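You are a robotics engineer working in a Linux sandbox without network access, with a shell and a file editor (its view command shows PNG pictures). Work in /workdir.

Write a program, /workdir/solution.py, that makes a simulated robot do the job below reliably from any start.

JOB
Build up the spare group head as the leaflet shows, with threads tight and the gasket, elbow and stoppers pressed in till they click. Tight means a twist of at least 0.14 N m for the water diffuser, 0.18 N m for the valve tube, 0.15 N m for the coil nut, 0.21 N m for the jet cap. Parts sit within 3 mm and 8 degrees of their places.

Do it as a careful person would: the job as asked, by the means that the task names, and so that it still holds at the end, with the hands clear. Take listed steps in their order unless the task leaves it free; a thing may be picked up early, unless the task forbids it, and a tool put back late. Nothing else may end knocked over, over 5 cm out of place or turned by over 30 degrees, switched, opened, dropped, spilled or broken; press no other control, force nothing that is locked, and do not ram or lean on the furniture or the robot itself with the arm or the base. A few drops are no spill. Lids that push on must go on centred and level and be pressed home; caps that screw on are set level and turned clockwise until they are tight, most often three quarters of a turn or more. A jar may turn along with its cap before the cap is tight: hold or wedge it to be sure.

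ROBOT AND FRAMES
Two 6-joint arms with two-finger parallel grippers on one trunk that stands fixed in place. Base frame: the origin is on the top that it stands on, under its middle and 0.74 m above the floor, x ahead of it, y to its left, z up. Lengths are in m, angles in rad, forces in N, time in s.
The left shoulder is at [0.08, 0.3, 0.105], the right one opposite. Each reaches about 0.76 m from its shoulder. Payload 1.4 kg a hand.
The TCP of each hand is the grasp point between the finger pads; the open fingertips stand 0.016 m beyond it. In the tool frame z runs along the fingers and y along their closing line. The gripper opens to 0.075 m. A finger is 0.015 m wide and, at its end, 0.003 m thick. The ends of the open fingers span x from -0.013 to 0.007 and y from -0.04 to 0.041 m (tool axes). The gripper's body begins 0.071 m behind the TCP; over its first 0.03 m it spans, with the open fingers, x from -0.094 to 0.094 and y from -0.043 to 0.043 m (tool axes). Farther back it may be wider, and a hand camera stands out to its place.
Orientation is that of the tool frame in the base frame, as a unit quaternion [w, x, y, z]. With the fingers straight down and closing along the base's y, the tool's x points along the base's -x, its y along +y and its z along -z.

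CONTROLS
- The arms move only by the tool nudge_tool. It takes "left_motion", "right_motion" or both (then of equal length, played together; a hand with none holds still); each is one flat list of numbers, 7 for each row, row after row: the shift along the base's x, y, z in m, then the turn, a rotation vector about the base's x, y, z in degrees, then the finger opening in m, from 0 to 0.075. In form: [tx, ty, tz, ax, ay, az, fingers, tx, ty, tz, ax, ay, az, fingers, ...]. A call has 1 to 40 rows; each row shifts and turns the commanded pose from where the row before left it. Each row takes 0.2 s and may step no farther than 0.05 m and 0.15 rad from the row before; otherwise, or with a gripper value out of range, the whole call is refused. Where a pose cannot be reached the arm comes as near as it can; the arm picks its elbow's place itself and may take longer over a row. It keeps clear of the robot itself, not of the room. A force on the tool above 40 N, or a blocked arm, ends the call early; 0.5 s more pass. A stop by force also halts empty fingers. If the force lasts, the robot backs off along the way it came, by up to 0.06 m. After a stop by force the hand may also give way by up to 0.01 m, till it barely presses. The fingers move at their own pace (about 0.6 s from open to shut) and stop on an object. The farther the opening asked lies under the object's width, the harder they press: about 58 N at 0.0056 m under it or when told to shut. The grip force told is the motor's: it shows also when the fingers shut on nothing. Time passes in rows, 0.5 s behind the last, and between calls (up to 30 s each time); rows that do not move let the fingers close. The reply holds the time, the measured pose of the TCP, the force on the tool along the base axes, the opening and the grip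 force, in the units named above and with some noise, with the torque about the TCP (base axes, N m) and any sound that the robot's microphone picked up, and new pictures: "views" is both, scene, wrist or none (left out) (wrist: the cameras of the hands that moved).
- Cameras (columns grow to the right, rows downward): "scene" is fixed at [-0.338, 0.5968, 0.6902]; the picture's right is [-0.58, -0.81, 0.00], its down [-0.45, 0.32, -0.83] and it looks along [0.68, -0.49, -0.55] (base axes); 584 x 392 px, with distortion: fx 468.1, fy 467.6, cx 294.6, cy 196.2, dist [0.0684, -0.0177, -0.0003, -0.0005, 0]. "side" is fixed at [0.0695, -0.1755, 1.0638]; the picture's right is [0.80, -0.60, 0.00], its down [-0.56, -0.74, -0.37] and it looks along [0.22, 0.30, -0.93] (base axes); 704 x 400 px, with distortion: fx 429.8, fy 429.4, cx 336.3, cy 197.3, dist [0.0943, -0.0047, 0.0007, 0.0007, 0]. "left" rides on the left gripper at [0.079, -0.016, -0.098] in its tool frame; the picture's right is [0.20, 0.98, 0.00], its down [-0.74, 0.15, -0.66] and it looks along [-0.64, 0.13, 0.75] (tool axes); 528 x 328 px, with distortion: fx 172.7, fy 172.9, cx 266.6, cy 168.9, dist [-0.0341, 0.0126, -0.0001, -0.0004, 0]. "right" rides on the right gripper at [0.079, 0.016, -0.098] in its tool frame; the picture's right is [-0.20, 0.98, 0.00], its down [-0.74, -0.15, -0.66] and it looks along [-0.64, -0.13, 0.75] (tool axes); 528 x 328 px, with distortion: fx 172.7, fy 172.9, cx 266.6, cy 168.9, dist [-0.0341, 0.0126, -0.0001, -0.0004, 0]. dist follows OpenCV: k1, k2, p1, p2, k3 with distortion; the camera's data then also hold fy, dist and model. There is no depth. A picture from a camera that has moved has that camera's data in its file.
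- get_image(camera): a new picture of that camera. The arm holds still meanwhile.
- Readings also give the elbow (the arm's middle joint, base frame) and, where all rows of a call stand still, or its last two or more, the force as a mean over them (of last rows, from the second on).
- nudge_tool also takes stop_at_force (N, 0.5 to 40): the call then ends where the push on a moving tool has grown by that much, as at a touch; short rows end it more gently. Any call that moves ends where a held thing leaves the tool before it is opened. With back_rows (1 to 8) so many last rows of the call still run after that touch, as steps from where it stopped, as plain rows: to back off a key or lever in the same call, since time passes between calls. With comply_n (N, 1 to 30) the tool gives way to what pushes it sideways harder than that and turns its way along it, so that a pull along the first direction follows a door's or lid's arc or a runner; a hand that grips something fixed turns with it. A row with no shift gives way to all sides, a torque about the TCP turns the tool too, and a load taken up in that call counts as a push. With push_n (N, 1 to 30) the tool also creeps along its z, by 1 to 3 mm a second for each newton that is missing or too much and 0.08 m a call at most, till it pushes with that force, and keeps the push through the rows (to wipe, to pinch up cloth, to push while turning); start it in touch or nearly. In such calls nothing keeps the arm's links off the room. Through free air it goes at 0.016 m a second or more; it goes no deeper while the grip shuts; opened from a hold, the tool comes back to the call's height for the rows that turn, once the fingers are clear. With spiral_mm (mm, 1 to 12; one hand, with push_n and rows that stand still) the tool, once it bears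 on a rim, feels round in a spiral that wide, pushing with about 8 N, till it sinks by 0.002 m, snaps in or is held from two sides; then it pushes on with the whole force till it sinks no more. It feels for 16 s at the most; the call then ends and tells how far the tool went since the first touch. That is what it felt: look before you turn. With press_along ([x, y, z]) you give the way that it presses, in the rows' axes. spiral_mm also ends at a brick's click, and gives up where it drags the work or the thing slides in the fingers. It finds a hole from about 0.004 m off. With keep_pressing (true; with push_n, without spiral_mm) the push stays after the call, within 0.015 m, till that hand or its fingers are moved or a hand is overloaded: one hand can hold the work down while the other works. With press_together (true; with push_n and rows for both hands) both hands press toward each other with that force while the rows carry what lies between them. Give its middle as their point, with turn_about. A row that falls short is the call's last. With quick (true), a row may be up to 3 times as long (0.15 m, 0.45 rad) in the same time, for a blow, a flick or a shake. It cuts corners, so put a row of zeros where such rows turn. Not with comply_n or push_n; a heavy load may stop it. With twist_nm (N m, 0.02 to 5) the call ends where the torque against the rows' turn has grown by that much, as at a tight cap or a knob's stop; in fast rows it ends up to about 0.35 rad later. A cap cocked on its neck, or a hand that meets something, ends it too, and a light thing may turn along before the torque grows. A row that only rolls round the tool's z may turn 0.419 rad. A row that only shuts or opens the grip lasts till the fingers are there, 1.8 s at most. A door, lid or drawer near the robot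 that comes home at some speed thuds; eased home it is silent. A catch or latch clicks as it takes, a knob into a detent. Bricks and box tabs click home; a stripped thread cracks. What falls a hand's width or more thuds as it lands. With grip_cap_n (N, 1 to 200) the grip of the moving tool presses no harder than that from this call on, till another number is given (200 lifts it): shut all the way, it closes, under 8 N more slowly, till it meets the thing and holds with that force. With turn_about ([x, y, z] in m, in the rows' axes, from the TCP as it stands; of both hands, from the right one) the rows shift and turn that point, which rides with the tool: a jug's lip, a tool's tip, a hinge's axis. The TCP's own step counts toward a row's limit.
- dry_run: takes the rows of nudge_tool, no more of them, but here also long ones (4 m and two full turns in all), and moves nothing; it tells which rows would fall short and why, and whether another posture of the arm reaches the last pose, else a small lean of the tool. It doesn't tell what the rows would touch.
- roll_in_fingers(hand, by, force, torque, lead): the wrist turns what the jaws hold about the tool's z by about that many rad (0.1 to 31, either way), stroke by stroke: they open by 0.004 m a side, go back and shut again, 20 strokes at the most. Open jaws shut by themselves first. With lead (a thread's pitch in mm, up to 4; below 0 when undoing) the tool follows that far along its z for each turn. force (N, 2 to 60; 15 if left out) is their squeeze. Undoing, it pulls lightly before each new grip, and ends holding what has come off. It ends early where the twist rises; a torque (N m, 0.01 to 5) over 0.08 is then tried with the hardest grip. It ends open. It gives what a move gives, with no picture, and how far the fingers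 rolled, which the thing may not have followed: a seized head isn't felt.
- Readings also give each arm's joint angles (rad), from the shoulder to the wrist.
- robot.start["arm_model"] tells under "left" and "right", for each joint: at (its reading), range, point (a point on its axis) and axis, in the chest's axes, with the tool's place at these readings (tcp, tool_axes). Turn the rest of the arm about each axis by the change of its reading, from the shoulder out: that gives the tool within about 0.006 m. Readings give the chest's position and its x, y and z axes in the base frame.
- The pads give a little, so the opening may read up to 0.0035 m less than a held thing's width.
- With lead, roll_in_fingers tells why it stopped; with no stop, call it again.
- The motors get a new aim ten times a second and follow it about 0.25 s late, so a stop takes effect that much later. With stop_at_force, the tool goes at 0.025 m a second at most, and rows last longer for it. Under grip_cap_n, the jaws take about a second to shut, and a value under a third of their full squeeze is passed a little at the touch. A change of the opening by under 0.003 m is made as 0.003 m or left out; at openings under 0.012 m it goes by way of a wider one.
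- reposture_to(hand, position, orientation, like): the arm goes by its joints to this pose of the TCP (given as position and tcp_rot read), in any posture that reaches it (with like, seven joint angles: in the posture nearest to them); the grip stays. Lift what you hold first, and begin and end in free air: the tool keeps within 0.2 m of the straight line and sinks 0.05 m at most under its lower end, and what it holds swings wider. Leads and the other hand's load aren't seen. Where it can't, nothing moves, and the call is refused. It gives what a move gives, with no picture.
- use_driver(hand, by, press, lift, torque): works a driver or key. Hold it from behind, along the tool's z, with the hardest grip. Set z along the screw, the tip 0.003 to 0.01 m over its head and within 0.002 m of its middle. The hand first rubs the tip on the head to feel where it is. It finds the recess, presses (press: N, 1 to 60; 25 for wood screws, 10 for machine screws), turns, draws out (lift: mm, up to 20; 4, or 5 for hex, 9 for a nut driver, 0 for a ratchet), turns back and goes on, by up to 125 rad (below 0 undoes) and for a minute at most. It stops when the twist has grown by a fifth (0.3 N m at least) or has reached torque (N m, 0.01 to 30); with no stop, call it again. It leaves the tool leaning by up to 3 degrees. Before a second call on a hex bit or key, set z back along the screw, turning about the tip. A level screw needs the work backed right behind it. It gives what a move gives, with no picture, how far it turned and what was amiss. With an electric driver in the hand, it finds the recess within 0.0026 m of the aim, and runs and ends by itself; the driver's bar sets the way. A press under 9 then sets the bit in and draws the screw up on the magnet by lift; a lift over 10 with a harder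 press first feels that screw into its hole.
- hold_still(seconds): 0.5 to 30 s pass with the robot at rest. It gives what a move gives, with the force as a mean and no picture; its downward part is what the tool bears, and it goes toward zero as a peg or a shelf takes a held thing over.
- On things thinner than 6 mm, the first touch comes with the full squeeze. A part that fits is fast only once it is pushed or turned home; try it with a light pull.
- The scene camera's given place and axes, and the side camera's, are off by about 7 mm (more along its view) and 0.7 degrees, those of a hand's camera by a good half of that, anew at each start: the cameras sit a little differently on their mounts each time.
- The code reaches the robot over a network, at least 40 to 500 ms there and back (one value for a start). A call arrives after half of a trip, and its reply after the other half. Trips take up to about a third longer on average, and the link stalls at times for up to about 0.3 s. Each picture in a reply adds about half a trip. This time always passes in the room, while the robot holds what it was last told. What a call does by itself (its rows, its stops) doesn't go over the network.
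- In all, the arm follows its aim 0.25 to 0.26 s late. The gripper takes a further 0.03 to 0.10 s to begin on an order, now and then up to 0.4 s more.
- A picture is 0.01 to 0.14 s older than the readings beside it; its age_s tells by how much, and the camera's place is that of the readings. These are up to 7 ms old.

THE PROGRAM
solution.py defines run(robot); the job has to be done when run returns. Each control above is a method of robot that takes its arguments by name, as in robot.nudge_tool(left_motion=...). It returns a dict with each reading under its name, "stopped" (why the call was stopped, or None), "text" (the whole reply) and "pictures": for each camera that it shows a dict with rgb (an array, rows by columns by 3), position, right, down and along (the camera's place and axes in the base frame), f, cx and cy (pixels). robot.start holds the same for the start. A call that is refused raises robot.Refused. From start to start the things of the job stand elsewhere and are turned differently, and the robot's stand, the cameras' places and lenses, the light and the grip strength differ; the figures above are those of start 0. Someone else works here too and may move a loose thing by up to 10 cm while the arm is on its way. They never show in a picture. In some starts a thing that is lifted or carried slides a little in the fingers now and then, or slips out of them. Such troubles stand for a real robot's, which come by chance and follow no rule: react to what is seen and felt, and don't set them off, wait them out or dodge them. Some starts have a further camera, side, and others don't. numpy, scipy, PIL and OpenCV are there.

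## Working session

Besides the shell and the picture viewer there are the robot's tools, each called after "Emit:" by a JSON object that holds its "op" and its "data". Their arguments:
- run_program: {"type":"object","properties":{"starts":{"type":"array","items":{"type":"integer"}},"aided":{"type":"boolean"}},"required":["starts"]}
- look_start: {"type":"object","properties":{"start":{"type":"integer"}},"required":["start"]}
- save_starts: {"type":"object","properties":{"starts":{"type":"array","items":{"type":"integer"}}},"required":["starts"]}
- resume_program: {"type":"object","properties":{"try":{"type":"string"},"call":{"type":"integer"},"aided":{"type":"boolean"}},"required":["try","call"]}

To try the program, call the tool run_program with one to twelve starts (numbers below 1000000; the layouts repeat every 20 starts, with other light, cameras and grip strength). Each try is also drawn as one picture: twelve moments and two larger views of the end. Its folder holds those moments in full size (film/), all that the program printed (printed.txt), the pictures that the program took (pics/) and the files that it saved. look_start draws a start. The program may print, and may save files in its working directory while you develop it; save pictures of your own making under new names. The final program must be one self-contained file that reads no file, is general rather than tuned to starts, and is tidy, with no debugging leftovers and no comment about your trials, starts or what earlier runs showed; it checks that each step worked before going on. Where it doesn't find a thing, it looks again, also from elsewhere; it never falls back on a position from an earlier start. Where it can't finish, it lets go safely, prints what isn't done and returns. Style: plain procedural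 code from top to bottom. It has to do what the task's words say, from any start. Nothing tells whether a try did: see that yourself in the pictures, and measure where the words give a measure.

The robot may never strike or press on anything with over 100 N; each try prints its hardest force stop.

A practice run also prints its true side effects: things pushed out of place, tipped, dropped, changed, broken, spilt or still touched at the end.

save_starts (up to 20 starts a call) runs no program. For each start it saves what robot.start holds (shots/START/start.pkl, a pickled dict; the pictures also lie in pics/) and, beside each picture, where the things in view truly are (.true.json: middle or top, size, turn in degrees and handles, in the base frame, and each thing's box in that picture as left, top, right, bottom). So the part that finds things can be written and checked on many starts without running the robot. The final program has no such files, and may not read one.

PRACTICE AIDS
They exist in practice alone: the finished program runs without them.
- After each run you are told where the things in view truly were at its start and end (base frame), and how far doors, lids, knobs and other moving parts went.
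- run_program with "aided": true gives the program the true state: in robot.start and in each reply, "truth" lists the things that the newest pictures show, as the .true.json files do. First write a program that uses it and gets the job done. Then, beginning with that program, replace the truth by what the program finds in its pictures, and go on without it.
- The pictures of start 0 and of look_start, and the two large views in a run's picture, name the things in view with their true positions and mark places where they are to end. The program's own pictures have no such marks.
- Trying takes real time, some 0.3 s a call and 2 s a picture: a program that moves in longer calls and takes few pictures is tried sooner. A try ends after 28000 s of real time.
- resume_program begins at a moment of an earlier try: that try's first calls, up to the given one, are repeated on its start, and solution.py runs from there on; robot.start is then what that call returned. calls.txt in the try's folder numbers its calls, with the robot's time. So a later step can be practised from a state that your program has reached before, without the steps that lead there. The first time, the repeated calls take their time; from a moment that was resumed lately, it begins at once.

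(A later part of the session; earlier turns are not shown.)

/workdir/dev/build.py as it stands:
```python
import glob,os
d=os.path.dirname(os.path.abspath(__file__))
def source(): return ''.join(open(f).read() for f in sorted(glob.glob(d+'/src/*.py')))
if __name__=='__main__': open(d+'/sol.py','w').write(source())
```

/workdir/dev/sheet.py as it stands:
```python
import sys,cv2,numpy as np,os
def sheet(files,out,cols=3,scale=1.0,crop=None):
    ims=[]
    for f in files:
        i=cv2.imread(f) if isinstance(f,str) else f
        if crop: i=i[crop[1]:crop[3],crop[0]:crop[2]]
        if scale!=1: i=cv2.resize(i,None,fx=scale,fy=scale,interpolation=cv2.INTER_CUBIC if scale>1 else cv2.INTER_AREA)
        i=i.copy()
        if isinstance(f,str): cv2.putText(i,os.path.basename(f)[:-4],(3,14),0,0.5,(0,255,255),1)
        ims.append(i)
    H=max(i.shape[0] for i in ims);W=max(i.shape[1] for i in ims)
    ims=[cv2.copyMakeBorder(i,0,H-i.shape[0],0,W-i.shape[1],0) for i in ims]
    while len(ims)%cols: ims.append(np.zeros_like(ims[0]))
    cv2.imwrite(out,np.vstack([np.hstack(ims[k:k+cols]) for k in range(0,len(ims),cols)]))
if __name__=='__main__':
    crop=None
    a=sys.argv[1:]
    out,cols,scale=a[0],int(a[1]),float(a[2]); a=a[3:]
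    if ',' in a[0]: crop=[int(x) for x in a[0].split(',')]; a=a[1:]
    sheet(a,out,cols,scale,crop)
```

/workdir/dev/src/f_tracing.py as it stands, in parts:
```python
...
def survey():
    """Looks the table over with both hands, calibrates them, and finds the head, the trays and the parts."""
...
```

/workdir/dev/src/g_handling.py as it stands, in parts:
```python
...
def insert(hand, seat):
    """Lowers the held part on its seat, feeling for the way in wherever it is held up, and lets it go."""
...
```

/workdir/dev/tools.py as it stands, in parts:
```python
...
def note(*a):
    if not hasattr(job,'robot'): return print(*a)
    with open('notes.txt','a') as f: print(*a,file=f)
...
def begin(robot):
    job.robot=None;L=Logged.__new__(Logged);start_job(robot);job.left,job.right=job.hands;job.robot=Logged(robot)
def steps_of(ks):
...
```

```bash
cd /workdir; cat > solution.py <<'EOF'
import sys; sys.path.insert(0,'/workdir/dev')
from tools import *
def run(robot):
    begin(robot);k=int(os.getcwd().split('start')[-1]);note('start',k)
    survey()
    steps_of([[0,1,2,14,15],[3,4,5,6],[7,8,9,10,11,12,13]][k%3])
EOF
ls -d runs/03* | tail -3; grep -l getcwd runs/*/solution.py | head -2
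```

```text
runs/032_start17
runs/032_start18
runs/032_start19
runs/002_start0/solution.py
```

Emit:
{"op": "run_program", "data": {"starts": [20,21,22,23,24,25,26,27,28], "aided": true}}

```text
start 20: the program ran to its end; ended at 728 s after 415 calls; force stops 1, the hardest at 40 N; side effects: group elbow is still touched; picture: runs/033_start20/film.png
truly, at the start (base frame, m): spare group head middle [0.276, 0.053, 0.028], turned -164.0 degrees; shower cup middle [0.253, 0.437, 0.016], turned -90.0 degrees; valve seal middle [0.243, 0.36, 0.02], turned -90.0 degrees; valve plunger middle [0.298, 0.504, 0.014], turned 43.0 degrees; solenoid coil middle [0.354, 0.325, 0.024], turned -90.0 degrees; coil washer middle [0.246, -0.117, 0.019], turned -90.0 degrees; flow jet middle [0.286, -0.18, 0.017], turned 25.0 degrees; jet strainer middle [0.315, -0.344, 0.011], turned 28.0 degrees; copper ring middle [0.356, -0.18, 0.019], turned -90.0 degrees; water diffuser middle [0.246, 0.303, 0.012], turned -90.0 degrees; blue gasket middle [0.343, 0.433, 0.01], turned -90.0 degrees; valve tube middle [0.301, 0.3, 0.041], turned -90.0 degrees; coil nut middle [0.301, -0.117, 0.011], turned -90.0 degrees; drain elbow middle [0.358, -0.117, 0.017], turned -90.0 degrees; jet cap middle [0.365, -0.236, 0.019], turned 144.0 degrees; red stopper middle [0.272, -0.241, 0.016], turned -131.0 degrees
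truly, at the end (base frame, m): spare group head middle [0.276, 0.053, 0.028], turned -164.0 degrees; shower cup middle [0.253, 0.437, 0.016], turned -90.0 degrees; valve seal middle [0.269, 0.05, 0.049], turned -164.0 degrees; valve plunger middle [0.268, 0.051, 0.062], turned -51.0 degrees; solenoid coil middle [0.267, 0.055, 0.079], turned -150.0 degrees; coil washer middle [0.269, 0.051, 0.098], turned -21.0 degrees; flow jet middle [0.286, -0.18, 0.017], turned 25.0 degrees; jet strainer middle [0.315, -0.344, 0.011], turned 28.0 degrees; copper ring middle [0.356, -0.18, 0.019], turned -90.0 degrees; water diffuser middle [0.246, 0.303, 0.012], turned -90.0 degrees; blue gasket middle [0.343, 0.433, 0.01], turned -90.0 degrees; valve tube middle [0.268, 0.051, 0.085], turned -158.0 degrees; coil nut middle [0.268, 0.051, 0.103], turned -90.0 degrees; drain elbow middle [0.27, 0.044, 0.121], turned -164.0 degrees; jet cap middle [0.365, -0.236, 0.019], turned 144.0 degrees; red stopper middle [0.272, -0.241, 0.016], turned -132.0 degrees

start 21: the program ran to its end; ended at 489 s after 282 calls; force stops 0; side effects: none; picture: runs/033_start21/film.png
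truly, at the start (base frame, m): spare group head middle [0.255, -0.044, 0.028], turned -27.0 degrees; shower cup middle [0.253, 0.337, 0.016], turned -90.0 degrees; valve seal middle [0.243, 0.26, 0.02], turned -90.0 degrees; valve plunger middle [0.314, 0.407, 0.014], turned 174.0 degrees; solenoid coil middle [0.354, 0.225, 0.024], turned -90.0 degrees; coil washer middle [0.246, -0.217, 0.019], turned -90.0 degrees; flow jet middle [0.336, -0.378, 0.017], turned 26.0 degrees; jet strainer middle [0.262, -0.445, 0.011], turned -147.0 degrees; copper ring middle [0.356, -0.28, 0.019], turned -90.0 degrees; water diffuser middle [0.246, 0.203, 0.012], turned -90.0 degrees; blue gasket middle [0.343, 0.333, 0.01], turned -90.0 degrees; valve tube middle [0.301, 0.2, 0.041], turned -90.0 degrees; coil nut middle [0.301, -0.217, 0.011], turned -90.0 degrees; drain elbow middle [0.358, -0.217, 0.017], turned -90.0 degrees; jet cap middle [0.307, -0.32, 0.019], turned -103.0 degrees; red stopper middle [0.233, -0.315, 0.016], turned 109.0 degrees
truly, at the end (base frame, m): spare group head middle [0.255, -0.044, 0.028], turned -27.0 degrees; shower cup middle [0.191, -0.011, 0.05], turned -167.0 degrees; valve seal middle [0.243, 0.26, 0.02], turned -90.0 degrees; valve plunger middle [0.314, 0.407, 0.014], turned 174.0 degrees; solenoid coil middle [0.354, 0.225, 0.024], turned -90.0 degrees; coil washer middle [0.246, -0.217, 0.019], turned -90.0 degrees; flow jet middle [0.336, -0.378, 0.017], turned 26.0 degrees; jet strainer middle [0.262, -0.445, 0.011], turned -147.0 degrees; copper ring middle [0.356, -0.28, 0.019], turned -90.0 degrees; water diffuser middle [0.191, -0.011, 0.05], turned -145.0 degrees; blue gasket middle [0.191, -0.011, 0.046], turned -177.0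 degrees; valve tube middle [0.301, 0.2, 0.041], turned -90.0 degrees; coil nut middle [0.301, -0.217, 0.011], turned -90.0 degrees; drain elbow middle [0.358, -0.217, 0.017], turned -90.0 degrees; jet cap middle [0.307, -0.32, 0.019], turned -102.0 degrees; red stopper middle [0.367, -0.065, 0.047], turned 172.0 degrees

start 22: the program ran to its end; ended at 306 s after 110 calls; force stops 0; side effects: group jet is still touched; picture: runs/033_start22/film.png
truly, at the start (base frame, m): spare group head middle [0.297, 0.043, 0.028], turned 75.0 degrees; shower cup middle [0.244, 0.375, 0.016], turned -87.0 degrees; valve seal middle [0.239, 0.297, 0.02], turned -87.0 degrees; valve plunger middle [0.351, 0.321, 0.02], turned 59.0 degrees; solenoid coil middle [0.352, 0.269, 0.024], turned -87.0 degrees; coil washer middle [0.246, -0.167, 0.019], turned -90.0 degrees; flow jet middle [0.285, -0.271, 0.017], turned 148.0 degrees; jet strainer middle [0.301, -0.23, 0.017], turned -90.0 degrees; copper ring middle [0.356, -0.23, 0.019], turned -90.0 degrees; water diffuser middle [0.245, 0.241, 0.012], turned -87.0 degrees; blue gasket middle [0.335, 0.376, 0.01], turned -87.0 degrees; valve tube middle [0.3, 0.241, 0.041], turned -87.0 degrees; coil nut middle [0.301, -0.167, 0.011], turned -90.0 degrees; drain elbow middle [0.358, -0.167, 0.017], turned -90.0 degrees; jet cap middle [0.245, -0.339, 0.019], turned 119.0 degrees; red stopper middle [0.238, -0.254, 0.016], turned -29.0 degrees
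truly, at the end (base frame, m): spare group head middle [0.297, 0.043, 0.028], turned 75.0 degrees; shower cup middle [0.244, 0.375, 0.016], turned -87.0 degrees; valve seal middle [0.239, 0.297, 0.02], turned -87.0 degrees; valve plunger middle [0.351, 0.321, 0.02], turned 59.0 degrees; solenoid coil middle [0.352, 0.269, 0.024], turned -87.0 degrees; coil washer middle [0.246, -0.167, 0.019], turned -90.0 degrees; flow jet middle [0.316, 0.108, 0.059], turned -142.0 degrees; jet strainer middle [0.301, -0.23, 0.017], turned -90.0 degrees; copper ring middle [0.356, -0.23, 0.019], turned -90.0 degrees; water diffuser middle [0.245, 0.241, 0.012], turned -87.0 degrees; blue gasket middle [0.335, 0.376, 0.01], turned -87.0 degrees; valve tube middle [0.3, 0.241, 0.041], turned -87.0 degrees; coil nut middle [0.301, -0.167, 0.011], turned -90.0 degrees; drain elbow middle [0.358, -0.167, 0.017], turned -90.0 degrees; jet cap middle [0.245, -0.339, 0.019], turned 119.0 degrees; red stopper middle [0.238, -0.254, 0.016], turned -29.0 degrees

start 23: the program ran to its end; ended at 266 s after 68 calls; force stops 0; side effects: none; picture: runs/033_start23/film.png
truly, at the start (base frame, m): spare group head middle [0.241, 0.018, 0.028], turned 163.0 degrees; shower cup middle [0.253, 0.387, 0.016], turned -90.0 degrees; valve seal middle [0.243, 0.31, 0.02], turned -90.0 degrees; valve plunger middle [0.313, 0.454, 0.014], turned 104.0 degrees; solenoid coil middle [0.354, 0.275, 0.024], turned -90.0 degrees; coil washer middle [0.246, -0.167, 0.019], turned -90.0 degrees; flow jet middle [0.343, -0.391, 0.011], turned 156.0 degrees; jet strainer middle [0.313, -0.296, 0.017], turned -94.0 degrees; copper ring middle [0.356, -0.23, 0.019], turned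 -90.0 degrees; water diffuser middle [0.246, 0.253, 0.012], turned -90.0 degrees; blue gasket middle [0.343, 0.383, 0.01], turned -90.0 degrees; valve tube middle [0.301, 0.25, 0.041], turned -90.0 degrees; coil nut middle [0.301, -0.167, 0.011], turned -90.0 degrees; drain elbow middle [0.358, -0.167, 0.017], turned -90.0 degrees; jet cap middle [0.269, -0.265, 0.019], turned 82.0 degrees; red stopper middle [0.249, -0.335, 0.016], turned 177.0 degrees
truly, at the end (base frame, m): spare group head middle [0.241, 0.018, 0.028], turned 163.0 degrees; shower cup middle [0.253, 0.387, 0.016], turned -90.0 degrees; valve seal middle [0.234, 0.02, 0.05], turned -148.0 degrees; valve plunger middle [0.313, 0.454, 0.014], turned 104.0 degrees; solenoid coil middle [0.354, 0.275, 0.024], turned -90.0 degrees; coil washer middle [0.246, -0.167, 0.019], turned -90.0 degrees; flow jet middle [0.343, -0.391, 0.011], turned 156.0 degrees; jet strainer middle [0.313, -0.296, 0.017], turned -94.0 degrees; copper ring middle [0.356, -0.23, 0.019], turned -90.0 degrees; water diffuser middle [0.246, 0.253, 0.012], turned -90.0 degrees; blue gasket middle [0.343, 0.383, 0.01], turned -90.0 degrees; valve tube middle [0.301, 0.25, 0.041], turned -90.0 degrees; coil nut middle [0.301, -0.167, 0.011], turned -90.0 degrees; drain elbow middle [0.358, -0.167, 0.017], turned -90.0 degrees; jet cap middle [0.269, -0.265, 0.019], turned 82.0 degrees; red stopper middle [0.249, -0.335, 0.016], turned 177.0 degrees
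/workdir/dev/src/f_tracing.py:162: RuntimeWarning: invalid value encountered in arccos
  cost = norm(ahead, axis=1) + 4 * np.degrees(np.arccos(ahead @ [0, -0.3, 0.954] / norm(ahead, axis=1)))

start 24: the program ran to its end; ended at 339 s after 205 calls; force stops 0; side effects: group plug is still touched; picture: runs/033_start24/film.png
truly, at the start (base frame, m): spare group head middle [0.275, 0.087, 0.028], turned 16.0 degrees; shower cup middle [0.253, 0.487, 0.016], turned -90.0 degrees; valve seal middle [0.243, 0.41, 0.02], turned -90.0 degrees; valve plunger middle [0.284, 0.383, 0.02], turned -69.0 degrees; solenoid coil middle [0.354, 0.375, 0.024], turned -90.0 degrees; coil washer middle [0.246, -0.067, 0.019], turned -90.0 degrees; flow jet middle [0.306, -0.27, 0.011], turned -170.0 degrees; jet strainer middle [0.234, -0.245, 0.017], turned -2.0 degrees; copper ring middle [0.356, -0.13, 0.019], turned -90.0 degrees; water diffuser middle [0.246, 0.353, 0.012], turned -90.0 degrees; blue gasket middle [0.348, 0.465, 0.01], turned 81.0 degrees; valve tube middle [0.301, 0.35, 0.041], turned -90.0 degrees; coil nut middle [0.301, -0.067, 0.011], turned -90.0 degrees; drain elbow middle [0.358, -0.067, 0.017], turned -90.0 degrees; jet cap middle [0.353, -0.203, 0.019], turned -90.0 degrees; red stopper middle [0.312, -0.224, 0.016], turned 121.0 degrees
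truly, at the end (base frame, m): spare group head middle [0.275, 0.087, 0.028], turned 16.0 degrees; shower cup middle [0.207, 0.067, 0.05], turned 175.0 degrees; valve seal middle [0.243, 0.41, 0.02], turned -90.0 degrees; valve plunger middle [0.284, 0.383, 0.02], turned -69.0 degrees; solenoid coil middle [0.354, 0.375, 0.024], turned -90.0 degrees; coil washer middle [0.246, -0.067, 0.019], turned -90.0 degrees; flow jet middle [0.306, -0.27, 0.011], turned -170.0 degrees; jet strainer middle [0.234, -0.245, 0.017], turned -2.0 degrees; copper ring middle [0.356, -0.13, 0.019], turned -90.0 degrees; water diffuser middle [0.206, 0.067, 0.05], turned -146.0 degrees; blue gasket middle [0.206, 0.067, 0.046], turned 4.0 degrees; valve tube middle [0.301, 0.35, 0.041], turned -90.0 degrees; coil nut middle [0.301, -0.067, 0.011], turned -90.0 degrees; drain elbow middle [0.358, -0.067, 0.017], turned -90.0 degrees; jet cap middle [0.353, -0.203, 0.019], turned -90.0 degrees; red stopper middle [0.368, 0.133, 0.069], turned 163.0 degrees

start 25: the program ran to its end; ended at 370 s after 222 calls; force stops 0; side effects: none; picture: runs/033_start25/film.png
truly, at the start (base frame, m): spare group head middle [0.222, -0.011, 0.028], turned 14.0 degrees; shower cup middle [0.203, 0.337, 0.016], turned -90.0 degrees; valve seal middle [0.193, 0.26, 0.02], turned -90.0 degrees; valve plunger middle [0.251, 0.257, 0.02], turned -90.0 degrees; solenoid coil middle [0.304, 0.225, 0.024], turned -90.0 degrees; coil washer middle [0.196, -0.217, 0.019], turned -90.0 degrees; flow jet middle [0.291, -0.39, 0.017], turned 162.0 degrees; jet strainer middle [0.206, -0.446, 0.011], turned -27.0 degrees; copper ring middle [0.306, -0.28, 0.019], turned -90.0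 degrees; water diffuser middle [0.196, 0.203, 0.012], turned -90.0 degrees; blue gasket middle [0.293, 0.333, 0.01], turned -90.0 degrees; valve tube middle [0.251, 0.2, 0.041], turned -90.0 degrees; coil nut middle [0.251, -0.217, 0.011], turned -90.0 degrees; drain elbow middle [0.308, -0.217, 0.017], turned -90.0 degrees; jet cap middle [0.24, -0.336, 0.019], turned 113.0 degrees; red stopper middle [0.304, -0.336, 0.016], turned -156.0 degrees
truly, at the end (base frame, m): spare group head middle [0.222, -0.011, 0.028], turned 14.0 degrees; shower cup middle [0.203, 0.337, 0.016], turned -90.0 degrees; valve seal middle [0.193, 0.26, 0.02], turned -90.0 degrees; valve plunger middle [0.251, 0.257, 0.02], turned -90.0 degrees; solenoid coil middle [0.304, 0.225, 0.024], turned -90.0 degrees; coil washer middle [0.2, -0.218, 0.019], turned -91.0 degrees; copper ring middle [0.284, 0.004, 0.049], turned -97.0 degrees; water diffuser middle [0.196, 0.203, 0.012], turned -90.0 degrees; blue gasket middle [0.293, 0.333, 0.01], turned -90.0 degrees; valve tube middle [0.251, 0.2, 0.041], turned -90.0 degrees; coil nut middle [0.254, -0.218, 0.011], turned -91.0 degrees; drain elbow middle [0.311, -0.219, 0.017], turned -91.0 degrees; jet cap middle [0.284, 0.004, 0.063], turned 168.0 degrees; red stopper middle [0.306, -0.339, 0.016], turned -157.0 degrees; red stopper middle [0.243, -0.38, 0.016], turned -87.0 degrees; orange t-shirt middle [0.263, 0.554, 0.036], its own corners (two of the hem, then the upper outer ends) [[0.208, 0.472, 0.006], [0.2, 0.638, 0.013], [0.236, 0.605, 0.015], [0.259, 0.523, 0.005]], the middle of its top edge [0.272, 0.614, 0.009], 19% lying open

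start 26: the program ran to its end; ended at 611 s after 336 calls; force stops 0; side effects: group nut is still touched; picture: runs/033_start26/film.png
truly, at the start (base frame, m): spare group head middle [0.239, 0.019, 0.028], turned 15.0 degrees; shower cup middle [0.203, 0.337, 0.016], turned -90.0 degrees; valve seal middle [0.193, 0.26, 0.02], turned -90.0 degrees; valve plunger middle [0.262, 0.268, 0.02], turned 73.0 degrees; solenoid coil middle [0.304, 0.225, 0.024], turned -90.0 degrees; coil washer middle [0.196, -0.217, 0.019], turned -90.0 degrees; flow jet middle [0.196, -0.417, 0.011], turned -91.0 degrees; jet strainer middle [0.23, -0.446, 0.011], turned 66.0 degrees; copper ring middle [0.306, -0.28, 0.019], turned -90.0 degrees; water diffuser middle [0.196, 0.203, 0.012], turned -90.0 degrees; blue gasket middle [0.293, 0.333, 0.01], turned -90.0 degrees; valve tube middle [0.251, 0.2, 0.041], turned -90.0 degrees; coil nut middle [0.251, -0.217, 0.011], turned -90.0 degrees; drain elbow middle [0.308, -0.217, 0.017], turned -90.0 degrees; jet cap middle [0.258, -0.296, 0.019], turned -101.0 degrees; red stopper middle [0.308, -0.436, 0.01], turned -28.0 degrees
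truly, at the end (base frame, m): spare group head middle [0.239, 0.019, 0.028], turned 15.0 degrees; shower cup middle [0.203, 0.337, 0.016], turned -90.0 degrees; valve seal middle [0.246, 0.02, 0.049], turned -165.0 degrees; solenoid coil middle [0.247, 0.016, 0.079], turned 14.0 degrees; coil washer middle [0.246, 0.02, 0.098], turned -1.0 degrees; flow jet middle [0.202, -0.44, 0.006], turned -170.0 degrees; jet strainer middle [0.23, -0.446, 0.011], turned 66.0 degrees; copper ring middle [0.306, -0.28, 0.019], turned -90.0 degrees; water diffuser middle [0.196, 0.203, 0.012], turned -90.0 degrees; blue gasket middle [0.293, 0.333, 0.01], turned -90.0 degrees; valve tube middle [0.246, 0.021, 0.085], turned -83.0 degrees; coil nut middle [0.246, 0.021, 0.112], turned -47.0 degrees; drain elbow middle [0.308, -0.217, 0.017], turned -90.0 degrees; jet cap middle [0.258, -0.297, 0.019], turned -101.0 degrees; red stopper middle [0.308, -0.436, 0.01], turned -28.0 degrees; red stopper middle [0.224, -0.348, 0.016], turned -166.0 degrees

start 27: the program ran to its end; ended at 382 s after 267 calls; force stops 0; side effects: none; picture: runs/033_start27/film.png
truly, at the start (base frame, m): spare group head middle [0.261, 0.023, 0.028], turned -113.0 degrees; shower cup middle [0.253, 0.387, 0.016], turned -90.0 degrees; valve seal middle [0.243, 0.31, 0.02], turned -90.0 degrees; valve plunger middle [0.34, 0.312, 0.02], turned 177.0 degrees; solenoid coil middle [0.354, 0.275, 0.024], turned -90.0 degrees; coil washer middle [0.246, -0.167, 0.019], turned -90.0 degrees; flow jet middle [0.293, -0.271, 0.017], turned -172.0 degrees; jet strainer middle [0.328, -0.342, 0.017], turned 161.0 degrees; copper ring middle [0.356, -0.23, 0.019], turned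 -90.0 degrees; water diffuser middle [0.246, 0.253, 0.012], turned -90.0 degrees; blue gasket middle [0.343, 0.383, 0.01], turned -90.0 degrees; valve tube middle [0.301, 0.25, 0.041], turned -90.0 degrees; coil nut middle [0.301, -0.167, 0.011], turned -90.0 degrees; drain elbow middle [0.358, -0.167, 0.017], turned -90.0 degrees; jet cap middle [0.353, -0.303, 0.019], turned -90.0 degrees; red stopper middle [0.259, -0.241, 0.016], turned -112.0 degrees
truly, at the end (base frame, m): spare group head middle [0.261, 0.023, 0.028], turned -113.0 degrees; shower cup middle [0.289, 0.09, 0.05], turned -153.0 degrees; valve seal middle [0.243, 0.31, 0.02], turned -90.0 degrees; valve plunger middle [0.34, 0.312, 0.02], turned 177.0 degrees; solenoid coil middle [0.354, 0.275, 0.024], turned -90.0 degrees; coil washer middle [0.246, -0.167, 0.019], turned -90.0 degrees; flow jet middle [0.293, -0.271, 0.017], turned -172.0 degrees; jet strainer middle [0.328, -0.342, 0.017], turned 161.0 degrees; copper ring middle [0.356, -0.23, 0.019], turned -90.0 degrees; water diffuser middle [0.289, 0.089, 0.05], turned -120.0 degrees; blue gasket middle [0.289, 0.089, 0.046], turned -143.0 degrees; valve tube middle [0.301, 0.25, 0.041], turned -90.0 degrees; coil nut middle [0.301, -0.167, 0.011], turned -90.0 degrees; drain elbow middle [0.358, -0.167, 0.017], turned -90.0 degrees; jet cap middle [0.353, -0.303, 0.019], turned -90.0 degrees; red stopper middle [0.19, -0.065, 0.047], turned -75.0 degrees

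start 28: the program ran to its end; ended at 283 s after 127 calls; force stops 0; side effects: none; picture: runs/033_start28/film.png
truly, at the start (base frame, m): spare group head middle [0.328, 0.155, 0.028], turned -67.0 degrees; shower cup middle [0.253, 0.487, 0.016], turned -90.0 degrees; valve seal middle [0.243, 0.41, 0.02], turned -90.0 degrees; valve plunger middle [0.278, 0.547, 0.014], turned -30.0 degrees; solenoid coil middle [0.354, 0.375, 0.024], turned -90.0 degrees; coil washer middle [0.246, -0.067, 0.019], turned -90.0 degrees; flow jet middle [0.257, -0.182, 0.017], turned 39.0 degrees; jet strainer middle [0.292, -0.169, 0.017], turned -167.0 degrees; copper ring middle [0.356, -0.13, 0.019], turned -90.0 degrees; water diffuser middle [0.246, 0.353, 0.012], turned -90.0 degrees; blue gasket middle [0.343, 0.483, 0.01], turned -90.0 degrees; valve tube middle [0.301, 0.35, 0.041], turned -90.0 degrees; coil nut middle [0.301, -0.067, 0.011], turned -90.0 degrees; drain elbow middle [0.358, -0.067, 0.017], turned -90.0 degrees; jet cap middle [0.353, -0.203, 0.019], turned -90.0 degrees; red stopper middle [0.274, -0.271, 0.01], turned -74.0 degrees
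truly, at the end (base frame, m): spare group head middle [0.328, 0.155, 0.028], turned -67.0 degrees; shower cup middle [0.253, 0.487, 0.016], turned -90.0 degrees; valve seal middle [0.243, 0.41, 0.02], turned -90.0 degrees; valve plunger middle [0.278, 0.547, 0.014], turned -30.0 degrees; solenoid coil middle [0.354, 0.375, 0.024], turned -90.0 degrees; coil washer middle [0.246, -0.067, 0.019], turned -90.0 degrees; flow jet middle [0.352, 0.095, 0.051], turned 48.0 degrees; jet strainer middle [0.376, 0.143, 0.018], turned -51.0 degrees; copper ring middle [0.353, 0.096, 0.049], turned -67.0 degrees; water diffuser middle [0.246, 0.353, 0.012], turned -90.0 degrees; blue gasket middle [0.343, 0.483, 0.01], turned -90.0 degrees; valve tube middle [0.301, 0.35, 0.041], turned -90.0 degrees; coil nut middle [0.301, -0.067, 0.011], turned -90.0 degrees; drain elbow middle [0.358, -0.067, 0.017], turned -90.0 degrees; jet cap middle [0.353, -0.203, 0.019], turned -90.0 degrees; red stopper middle [0.274, -0.271, 0.01], turned -74.0 degrees
```

```bash
cd /workdir; cat > dev/s.sh <<'EOF'
#!/bin/bash
# short notes of runs: dev/s.sh 033 [starts]
r=$1; shift; cd /workdir/runs
for d in $(if [ $# = 0 ]; then ls -d ${r}_*; else for k in "$@"; do echo ${r}_start$k; done; fi); do echo "== $d"; grep -E "^(STEP|TROUBLE|FAILED|DONE|  tight after| plan|[A-Za-z.]*(Error|Trouble|Refused))|heard|left the tool" $d/notes.txt | cut -c1-${W:-150}; done
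EOF
chmod +x dev/s.sh; dev/s.sh 033
```

```text
== 033_start20
STEP valve seal 22 clock 61.7 10:09:02
 plan 22 left cost 0.0 lean 0 direct
DONE valve seal <7.6 1.0 z48-52 y1 t2>
STEP valve plunger 50 clock 129.8 10:10:16
 plan 50 left cost 0.0 lean 0 direct
DONE valve plunger <8.2 -0.3 z48-76 y113 t0>
STEP valve tube 83 clock 177.1 10:11:02
 plan 83 left cost 0.0 lean 0 direct
  tight after 1083
DONE valve tube <8.2 -0.3 z51-120 y16 t0>
STEP solenoid coil 161 clock 298.4 10:13:27
 plan 161 left cost 3.0 lean 10 direct
DONE solenoid coil <6.9 -5.1 z61-97 y1 t0>
STEP coil washer 204 clock 358.5 10:14:27
 plan 204 left cost 2.3 lean 5 direct
DONE coil washer <8.2 -0.3 z97-99 y131 t0>
STEP coil nut 242 clock 410.7 10:15:38
 plan 242 left cost 2.6 lean 10 direct
TROUBLE 327 the coil nut did not come tight <8.2 -0.3 z100-109 y77 t0>
  tight after 362
DONE coil nut <8.2 -0.3 z98-108 y74 t0>
STEP drain elbow 355 clock 651.4 10:22:15
 plan 355 left cost 6.0 lean 15 direct
TROUBLE 414 the drain elbow did not click <8.0 6.0 z109-135 y0 t10>
  #415 nudge_tool: heard: snap | stopped in row 1 (left hand): the force on the tool passed its limit at 40 N (the readings are from after the stop); 
FAILED rt.name)
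tools.Trouble: the drain elbow did not click
tools.Trouble: stopped in row 1 (left hand): the force on the tool passed its limit at 40 N (the readings are from after the stop); the commanded pose
== 033_start21
STEP water diffuser 22 clock 61.8 10:09:03
 plan 22 left cost 0.1 lean 0 direct
  tight after 1110
DONE water diffuser <-72.0 0.3 z44-56 y-118 t0>
STEP shower cup 99 clock 219.8 10:11:48
 plan 99 left cost 0.0 lean 0 direct
DONE shower cup <-72.0 0.3 z40-60 y-140 t0>
STEP blue gasket 135 clock 270.8 10:12:41
 plan 135 left cost 0.0 lean 0 direct
  #174 nudge_tool: heard: snap
DONE blue gasket <-72.0 0.3 z41-50 y-150 t0>
STEP red stopper 175 clock 327.5 10:13:39
 plan 175 right cost 0.1 lean 0 direct
  #217 nudge_tool: heard: snap
DONE red stopper <109.3 32.1 z37-57 y-161 t0>
STEP red stopper 218 clock 389.6 10:14:43
 plan 218 right cost 0.0 lean 0 direct
TROUBLE 248 the red stopper does not go on <109.3 32.1 z37-57 y-161 t0>
  #281 nudge_tool: heard: snap
DONE red stopper <109.3 32.1 z37-57 y-161 t0>
== 033_start22
STEP flow jet 22 clock 57.4 10:09:00
 plan 22 right cost 4.0 lean 15 direct
TROUBLE 54 the flow jet does not go on <68.9 -2.2 z48-70 y132 t1>
TROUBLE 72 the flow jet does not go on <68.7 -1.3 z48-70 y139 t0>
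TROUBLE 92 the flow jet does not go on <68.9 -2.2 z48-70 y141 t1>
TROUBLE 109 the flow jet does not go on <67.7 -1.5 z47-71 y142 t5>
FAILED Traceback (most recent call last):
tools.Trouble: the flow jet is not fitted
== 033_start23
STEP valve seal 22 clock 56.6 10:08:52
 plan 22 left cost 0.0 lean 0 direct
DONE valve seal <7.3 0.1 z49-52 y49 t1>
STEP valve plunger 56 clock 156.4 10:10:54
 plan 56 left cost 0.0 lean 0 direct
TROUBLE 59 the valve plunger is not where it was <58.6 -438.0 z0-28 y-59 t0>
TROUBLE 62 neither arm can bring the valve plunger to the head <58.6 -438.0 z0-28 y-59 t0>
TROUBLE 64 neither arm can bring the valve plunger to the head <58.6 -438.0 z0-28 y-59 t0>
TROUBLE 66 neither arm can bring the valve plunger to the head <58.6 -438.0 z0-28 y-59 t0>
FAILED Traceback (most recent call last):
tools.Trouble: the valve plunger is not fitted
== 033_start24
STEP water diffuser 22 clock 56.8 10:08:33
 plan 22 left cost 0.0 lean 0 direct
  tight after 1116
DONE water diffuser <-71.8 -0.2 z44-56 y-162 t0>
STEP shower cup 113 clock 221.1 10:11:23
 plan 113 left cost 0.0 lean 0 direct
DONE shower cup <-70.9 -0.5 z40-60 y159 t0>
STEP blue gasket 148 clock 263.4 10:12:05
 plan 148 left cost 0.0 lean 0 direct
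  #188 nudge_tool: heard: snap
DONE blue gasket <-71.8 -0.2 z41-50 y-12 t0>
STEP red stopper 189 clock 314.0 10:12:55
 plan 189 right cost 5.1 lean 20 direct
TROUBLE 204 the right arm fell short <99.3 16.3 z48-69 y146 t2>
FAILED _arms.py", line 149, in play
tools.Trouble: the right arm fell short
tools.Trouble: the right arm fell short
== 033_start25
STEP flow jet 22 clock 60.0 10:08:45
 plan 22 right cost 0.1 lean 0 direct
DONE flow jet <62.8 -0.2 z40-62 y-109 t0>
STEP jet strainer 56 clock 126.3 10:09:45
 plan 56 right cost 0.2 lean 0 direct
DONE jet strainer <62.8 -0.2 z48-70 y27 t0>
STEP copper ring 91 clock 176.0 10:10:40
 plan 91 right cost 0.7 lean 0 direct
TROUBLE 103 the fingers missed the copper ring <18.9 -284.0 z18-20 y-104 t0>
 plan 105 right cost 0.7 lean 0 direct
TROUBLE 117 the fingers missed the copper ring <20.3 -286.4 z18-20 y-105 t0>
 plan 119 right cost 0.7 lean 0 direct
DONE copper ring <63.8 -0.4 z48-50 y-110 t0>
STEP jet cap 151 clock 256.5 10:12:13
 plan 151 right cost 0.3 lean 0 direct
  tight after 1085
DONE jet cap <63.8 -0.4 z50-76 y154 t0>
== 033_start26
STEP valve seal 22 clock 59.2 10:09:00
 plan 22 left cost 0.2 lean 0 direct
DONE valve seal <7.0 -0.8 z48-51 y-179 t0>
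STEP valve plunger 55 clock 133.1 10:10:25
 plan 55 left cost 0.0 lean 0 direct
DONE valve plunger <7.3 0.1 z48-76 y13 t0>
STEP valve tube 82 clock 169.7 10:11:05
 plan 82 left cost 0.2 lean 0 direct
  tight after 1110
DONE valve tube <7.3 0.1 z51-120 y-98 t0>
STEP solenoid coil 158 clock 306.8 10:14:05
 plan 158 left cost 8.7 lean 5 direct
TROUBLE 186 the solenoid coil does not go on <5.7 -5.7 z95-134 y-1 t3>
DONE solenoid coil <7.0 -5.0 z61-97 y-1 t0>
STEP coil washer 213 clock 397.2 10:16:04
 plan 213 right cost 3.1 lean 10 direct
DONE coil washer <7.0 -0.8 z97-99 y-16 t0>
STEP coil nut 252 clock 449.5 10:17:19
 plan 252 right cost 2.6 lean 10 direct
TROUBLE 283 the coil nut does not go on <7.3 0.1 z107-117 y-62 t0>
TROUBLE 299 the coil nut does not go on <7.3 0.1 z107-117 y-62 t0>
TROUBLE 317 the coil nut does not go on <7.3 0.1 z107-117 y-62 t0>
TROUBLE 335 the coil nut does not go on <7.3 0.1 z107-117 y-62 t0>
FAILED Traceback (most recent call last):
tools.Trouble: the coil nut is not fitted
== 033_start27
STEP water diffuser 22 clock 55.7 10:09:06
 plan 22 left cost 0.0 lean 0 direct
  tight after 1126
DONE water diffuser <-71.7 -0.0 z44-56 y-7 t0>
STEP shower cup 102 clock 194.3 10:11:32
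 plan 102 left cost 0.0 lean 0 direct
DONE shower cup <-72.6 -0.4 z40-60 y-40 t0>
STEP blue gasket 134 clock 232.1 10:12:10
 plan 134 left cost 0.0 lean 0 direct
  #173 nudge_tool: heard: snap
DONE blue gasket <-71.7 -0.0 z41-50 y-30 t0>
STEP red stopper 174 clock 278.3 10:12:56
 plan 174 right cost 0.0 lean 0 direct
  #221 nudge_tool: heard: snap
DONE red stopper <243.8 101.3 z6-26 y1 t0>
STEP red stopper 222 clock 333.6 10:13:52
 plan 222 right cost 0.0 lean 0 direct
  #266 nudge_tool: heard: snap
DONE red stopper <108.7 -31.0 z37-57 y38 t0>
== 033_start28
STEP flow jet 22 clock 65.5 10:09:16
 plan 22 left cost 5.4 lean 20 direct
DONE flow jet <64.1 -0.0 z40-62 y118 t0>
STEP jet strainer 54 clock 144.8 10:10:21
 plan 54 right cost 5.0 lean 20 direct
DONE jet strainer <29.8 39.5 z7-28 y16 t88>
STEP copper ring 91 clock 221.1 10:11:56
 plan 91 right cost 4.5 lean 15 direct
DONE copper ring <64.1 -0.0 z48-50 y0 t0>
STEP jet cap 123 clock 268.9 10:12:59
 plan 123 left cost 3.9 lean 15 direct
TROUBLE 125 the left arm fell short <339.3 -116.9 z6-32 y-23 t0>
FAILED /c_arms.py", line 149, in play
tools.Trouble: the left arm fell short
tools.Trouble: the left arm fell short
```

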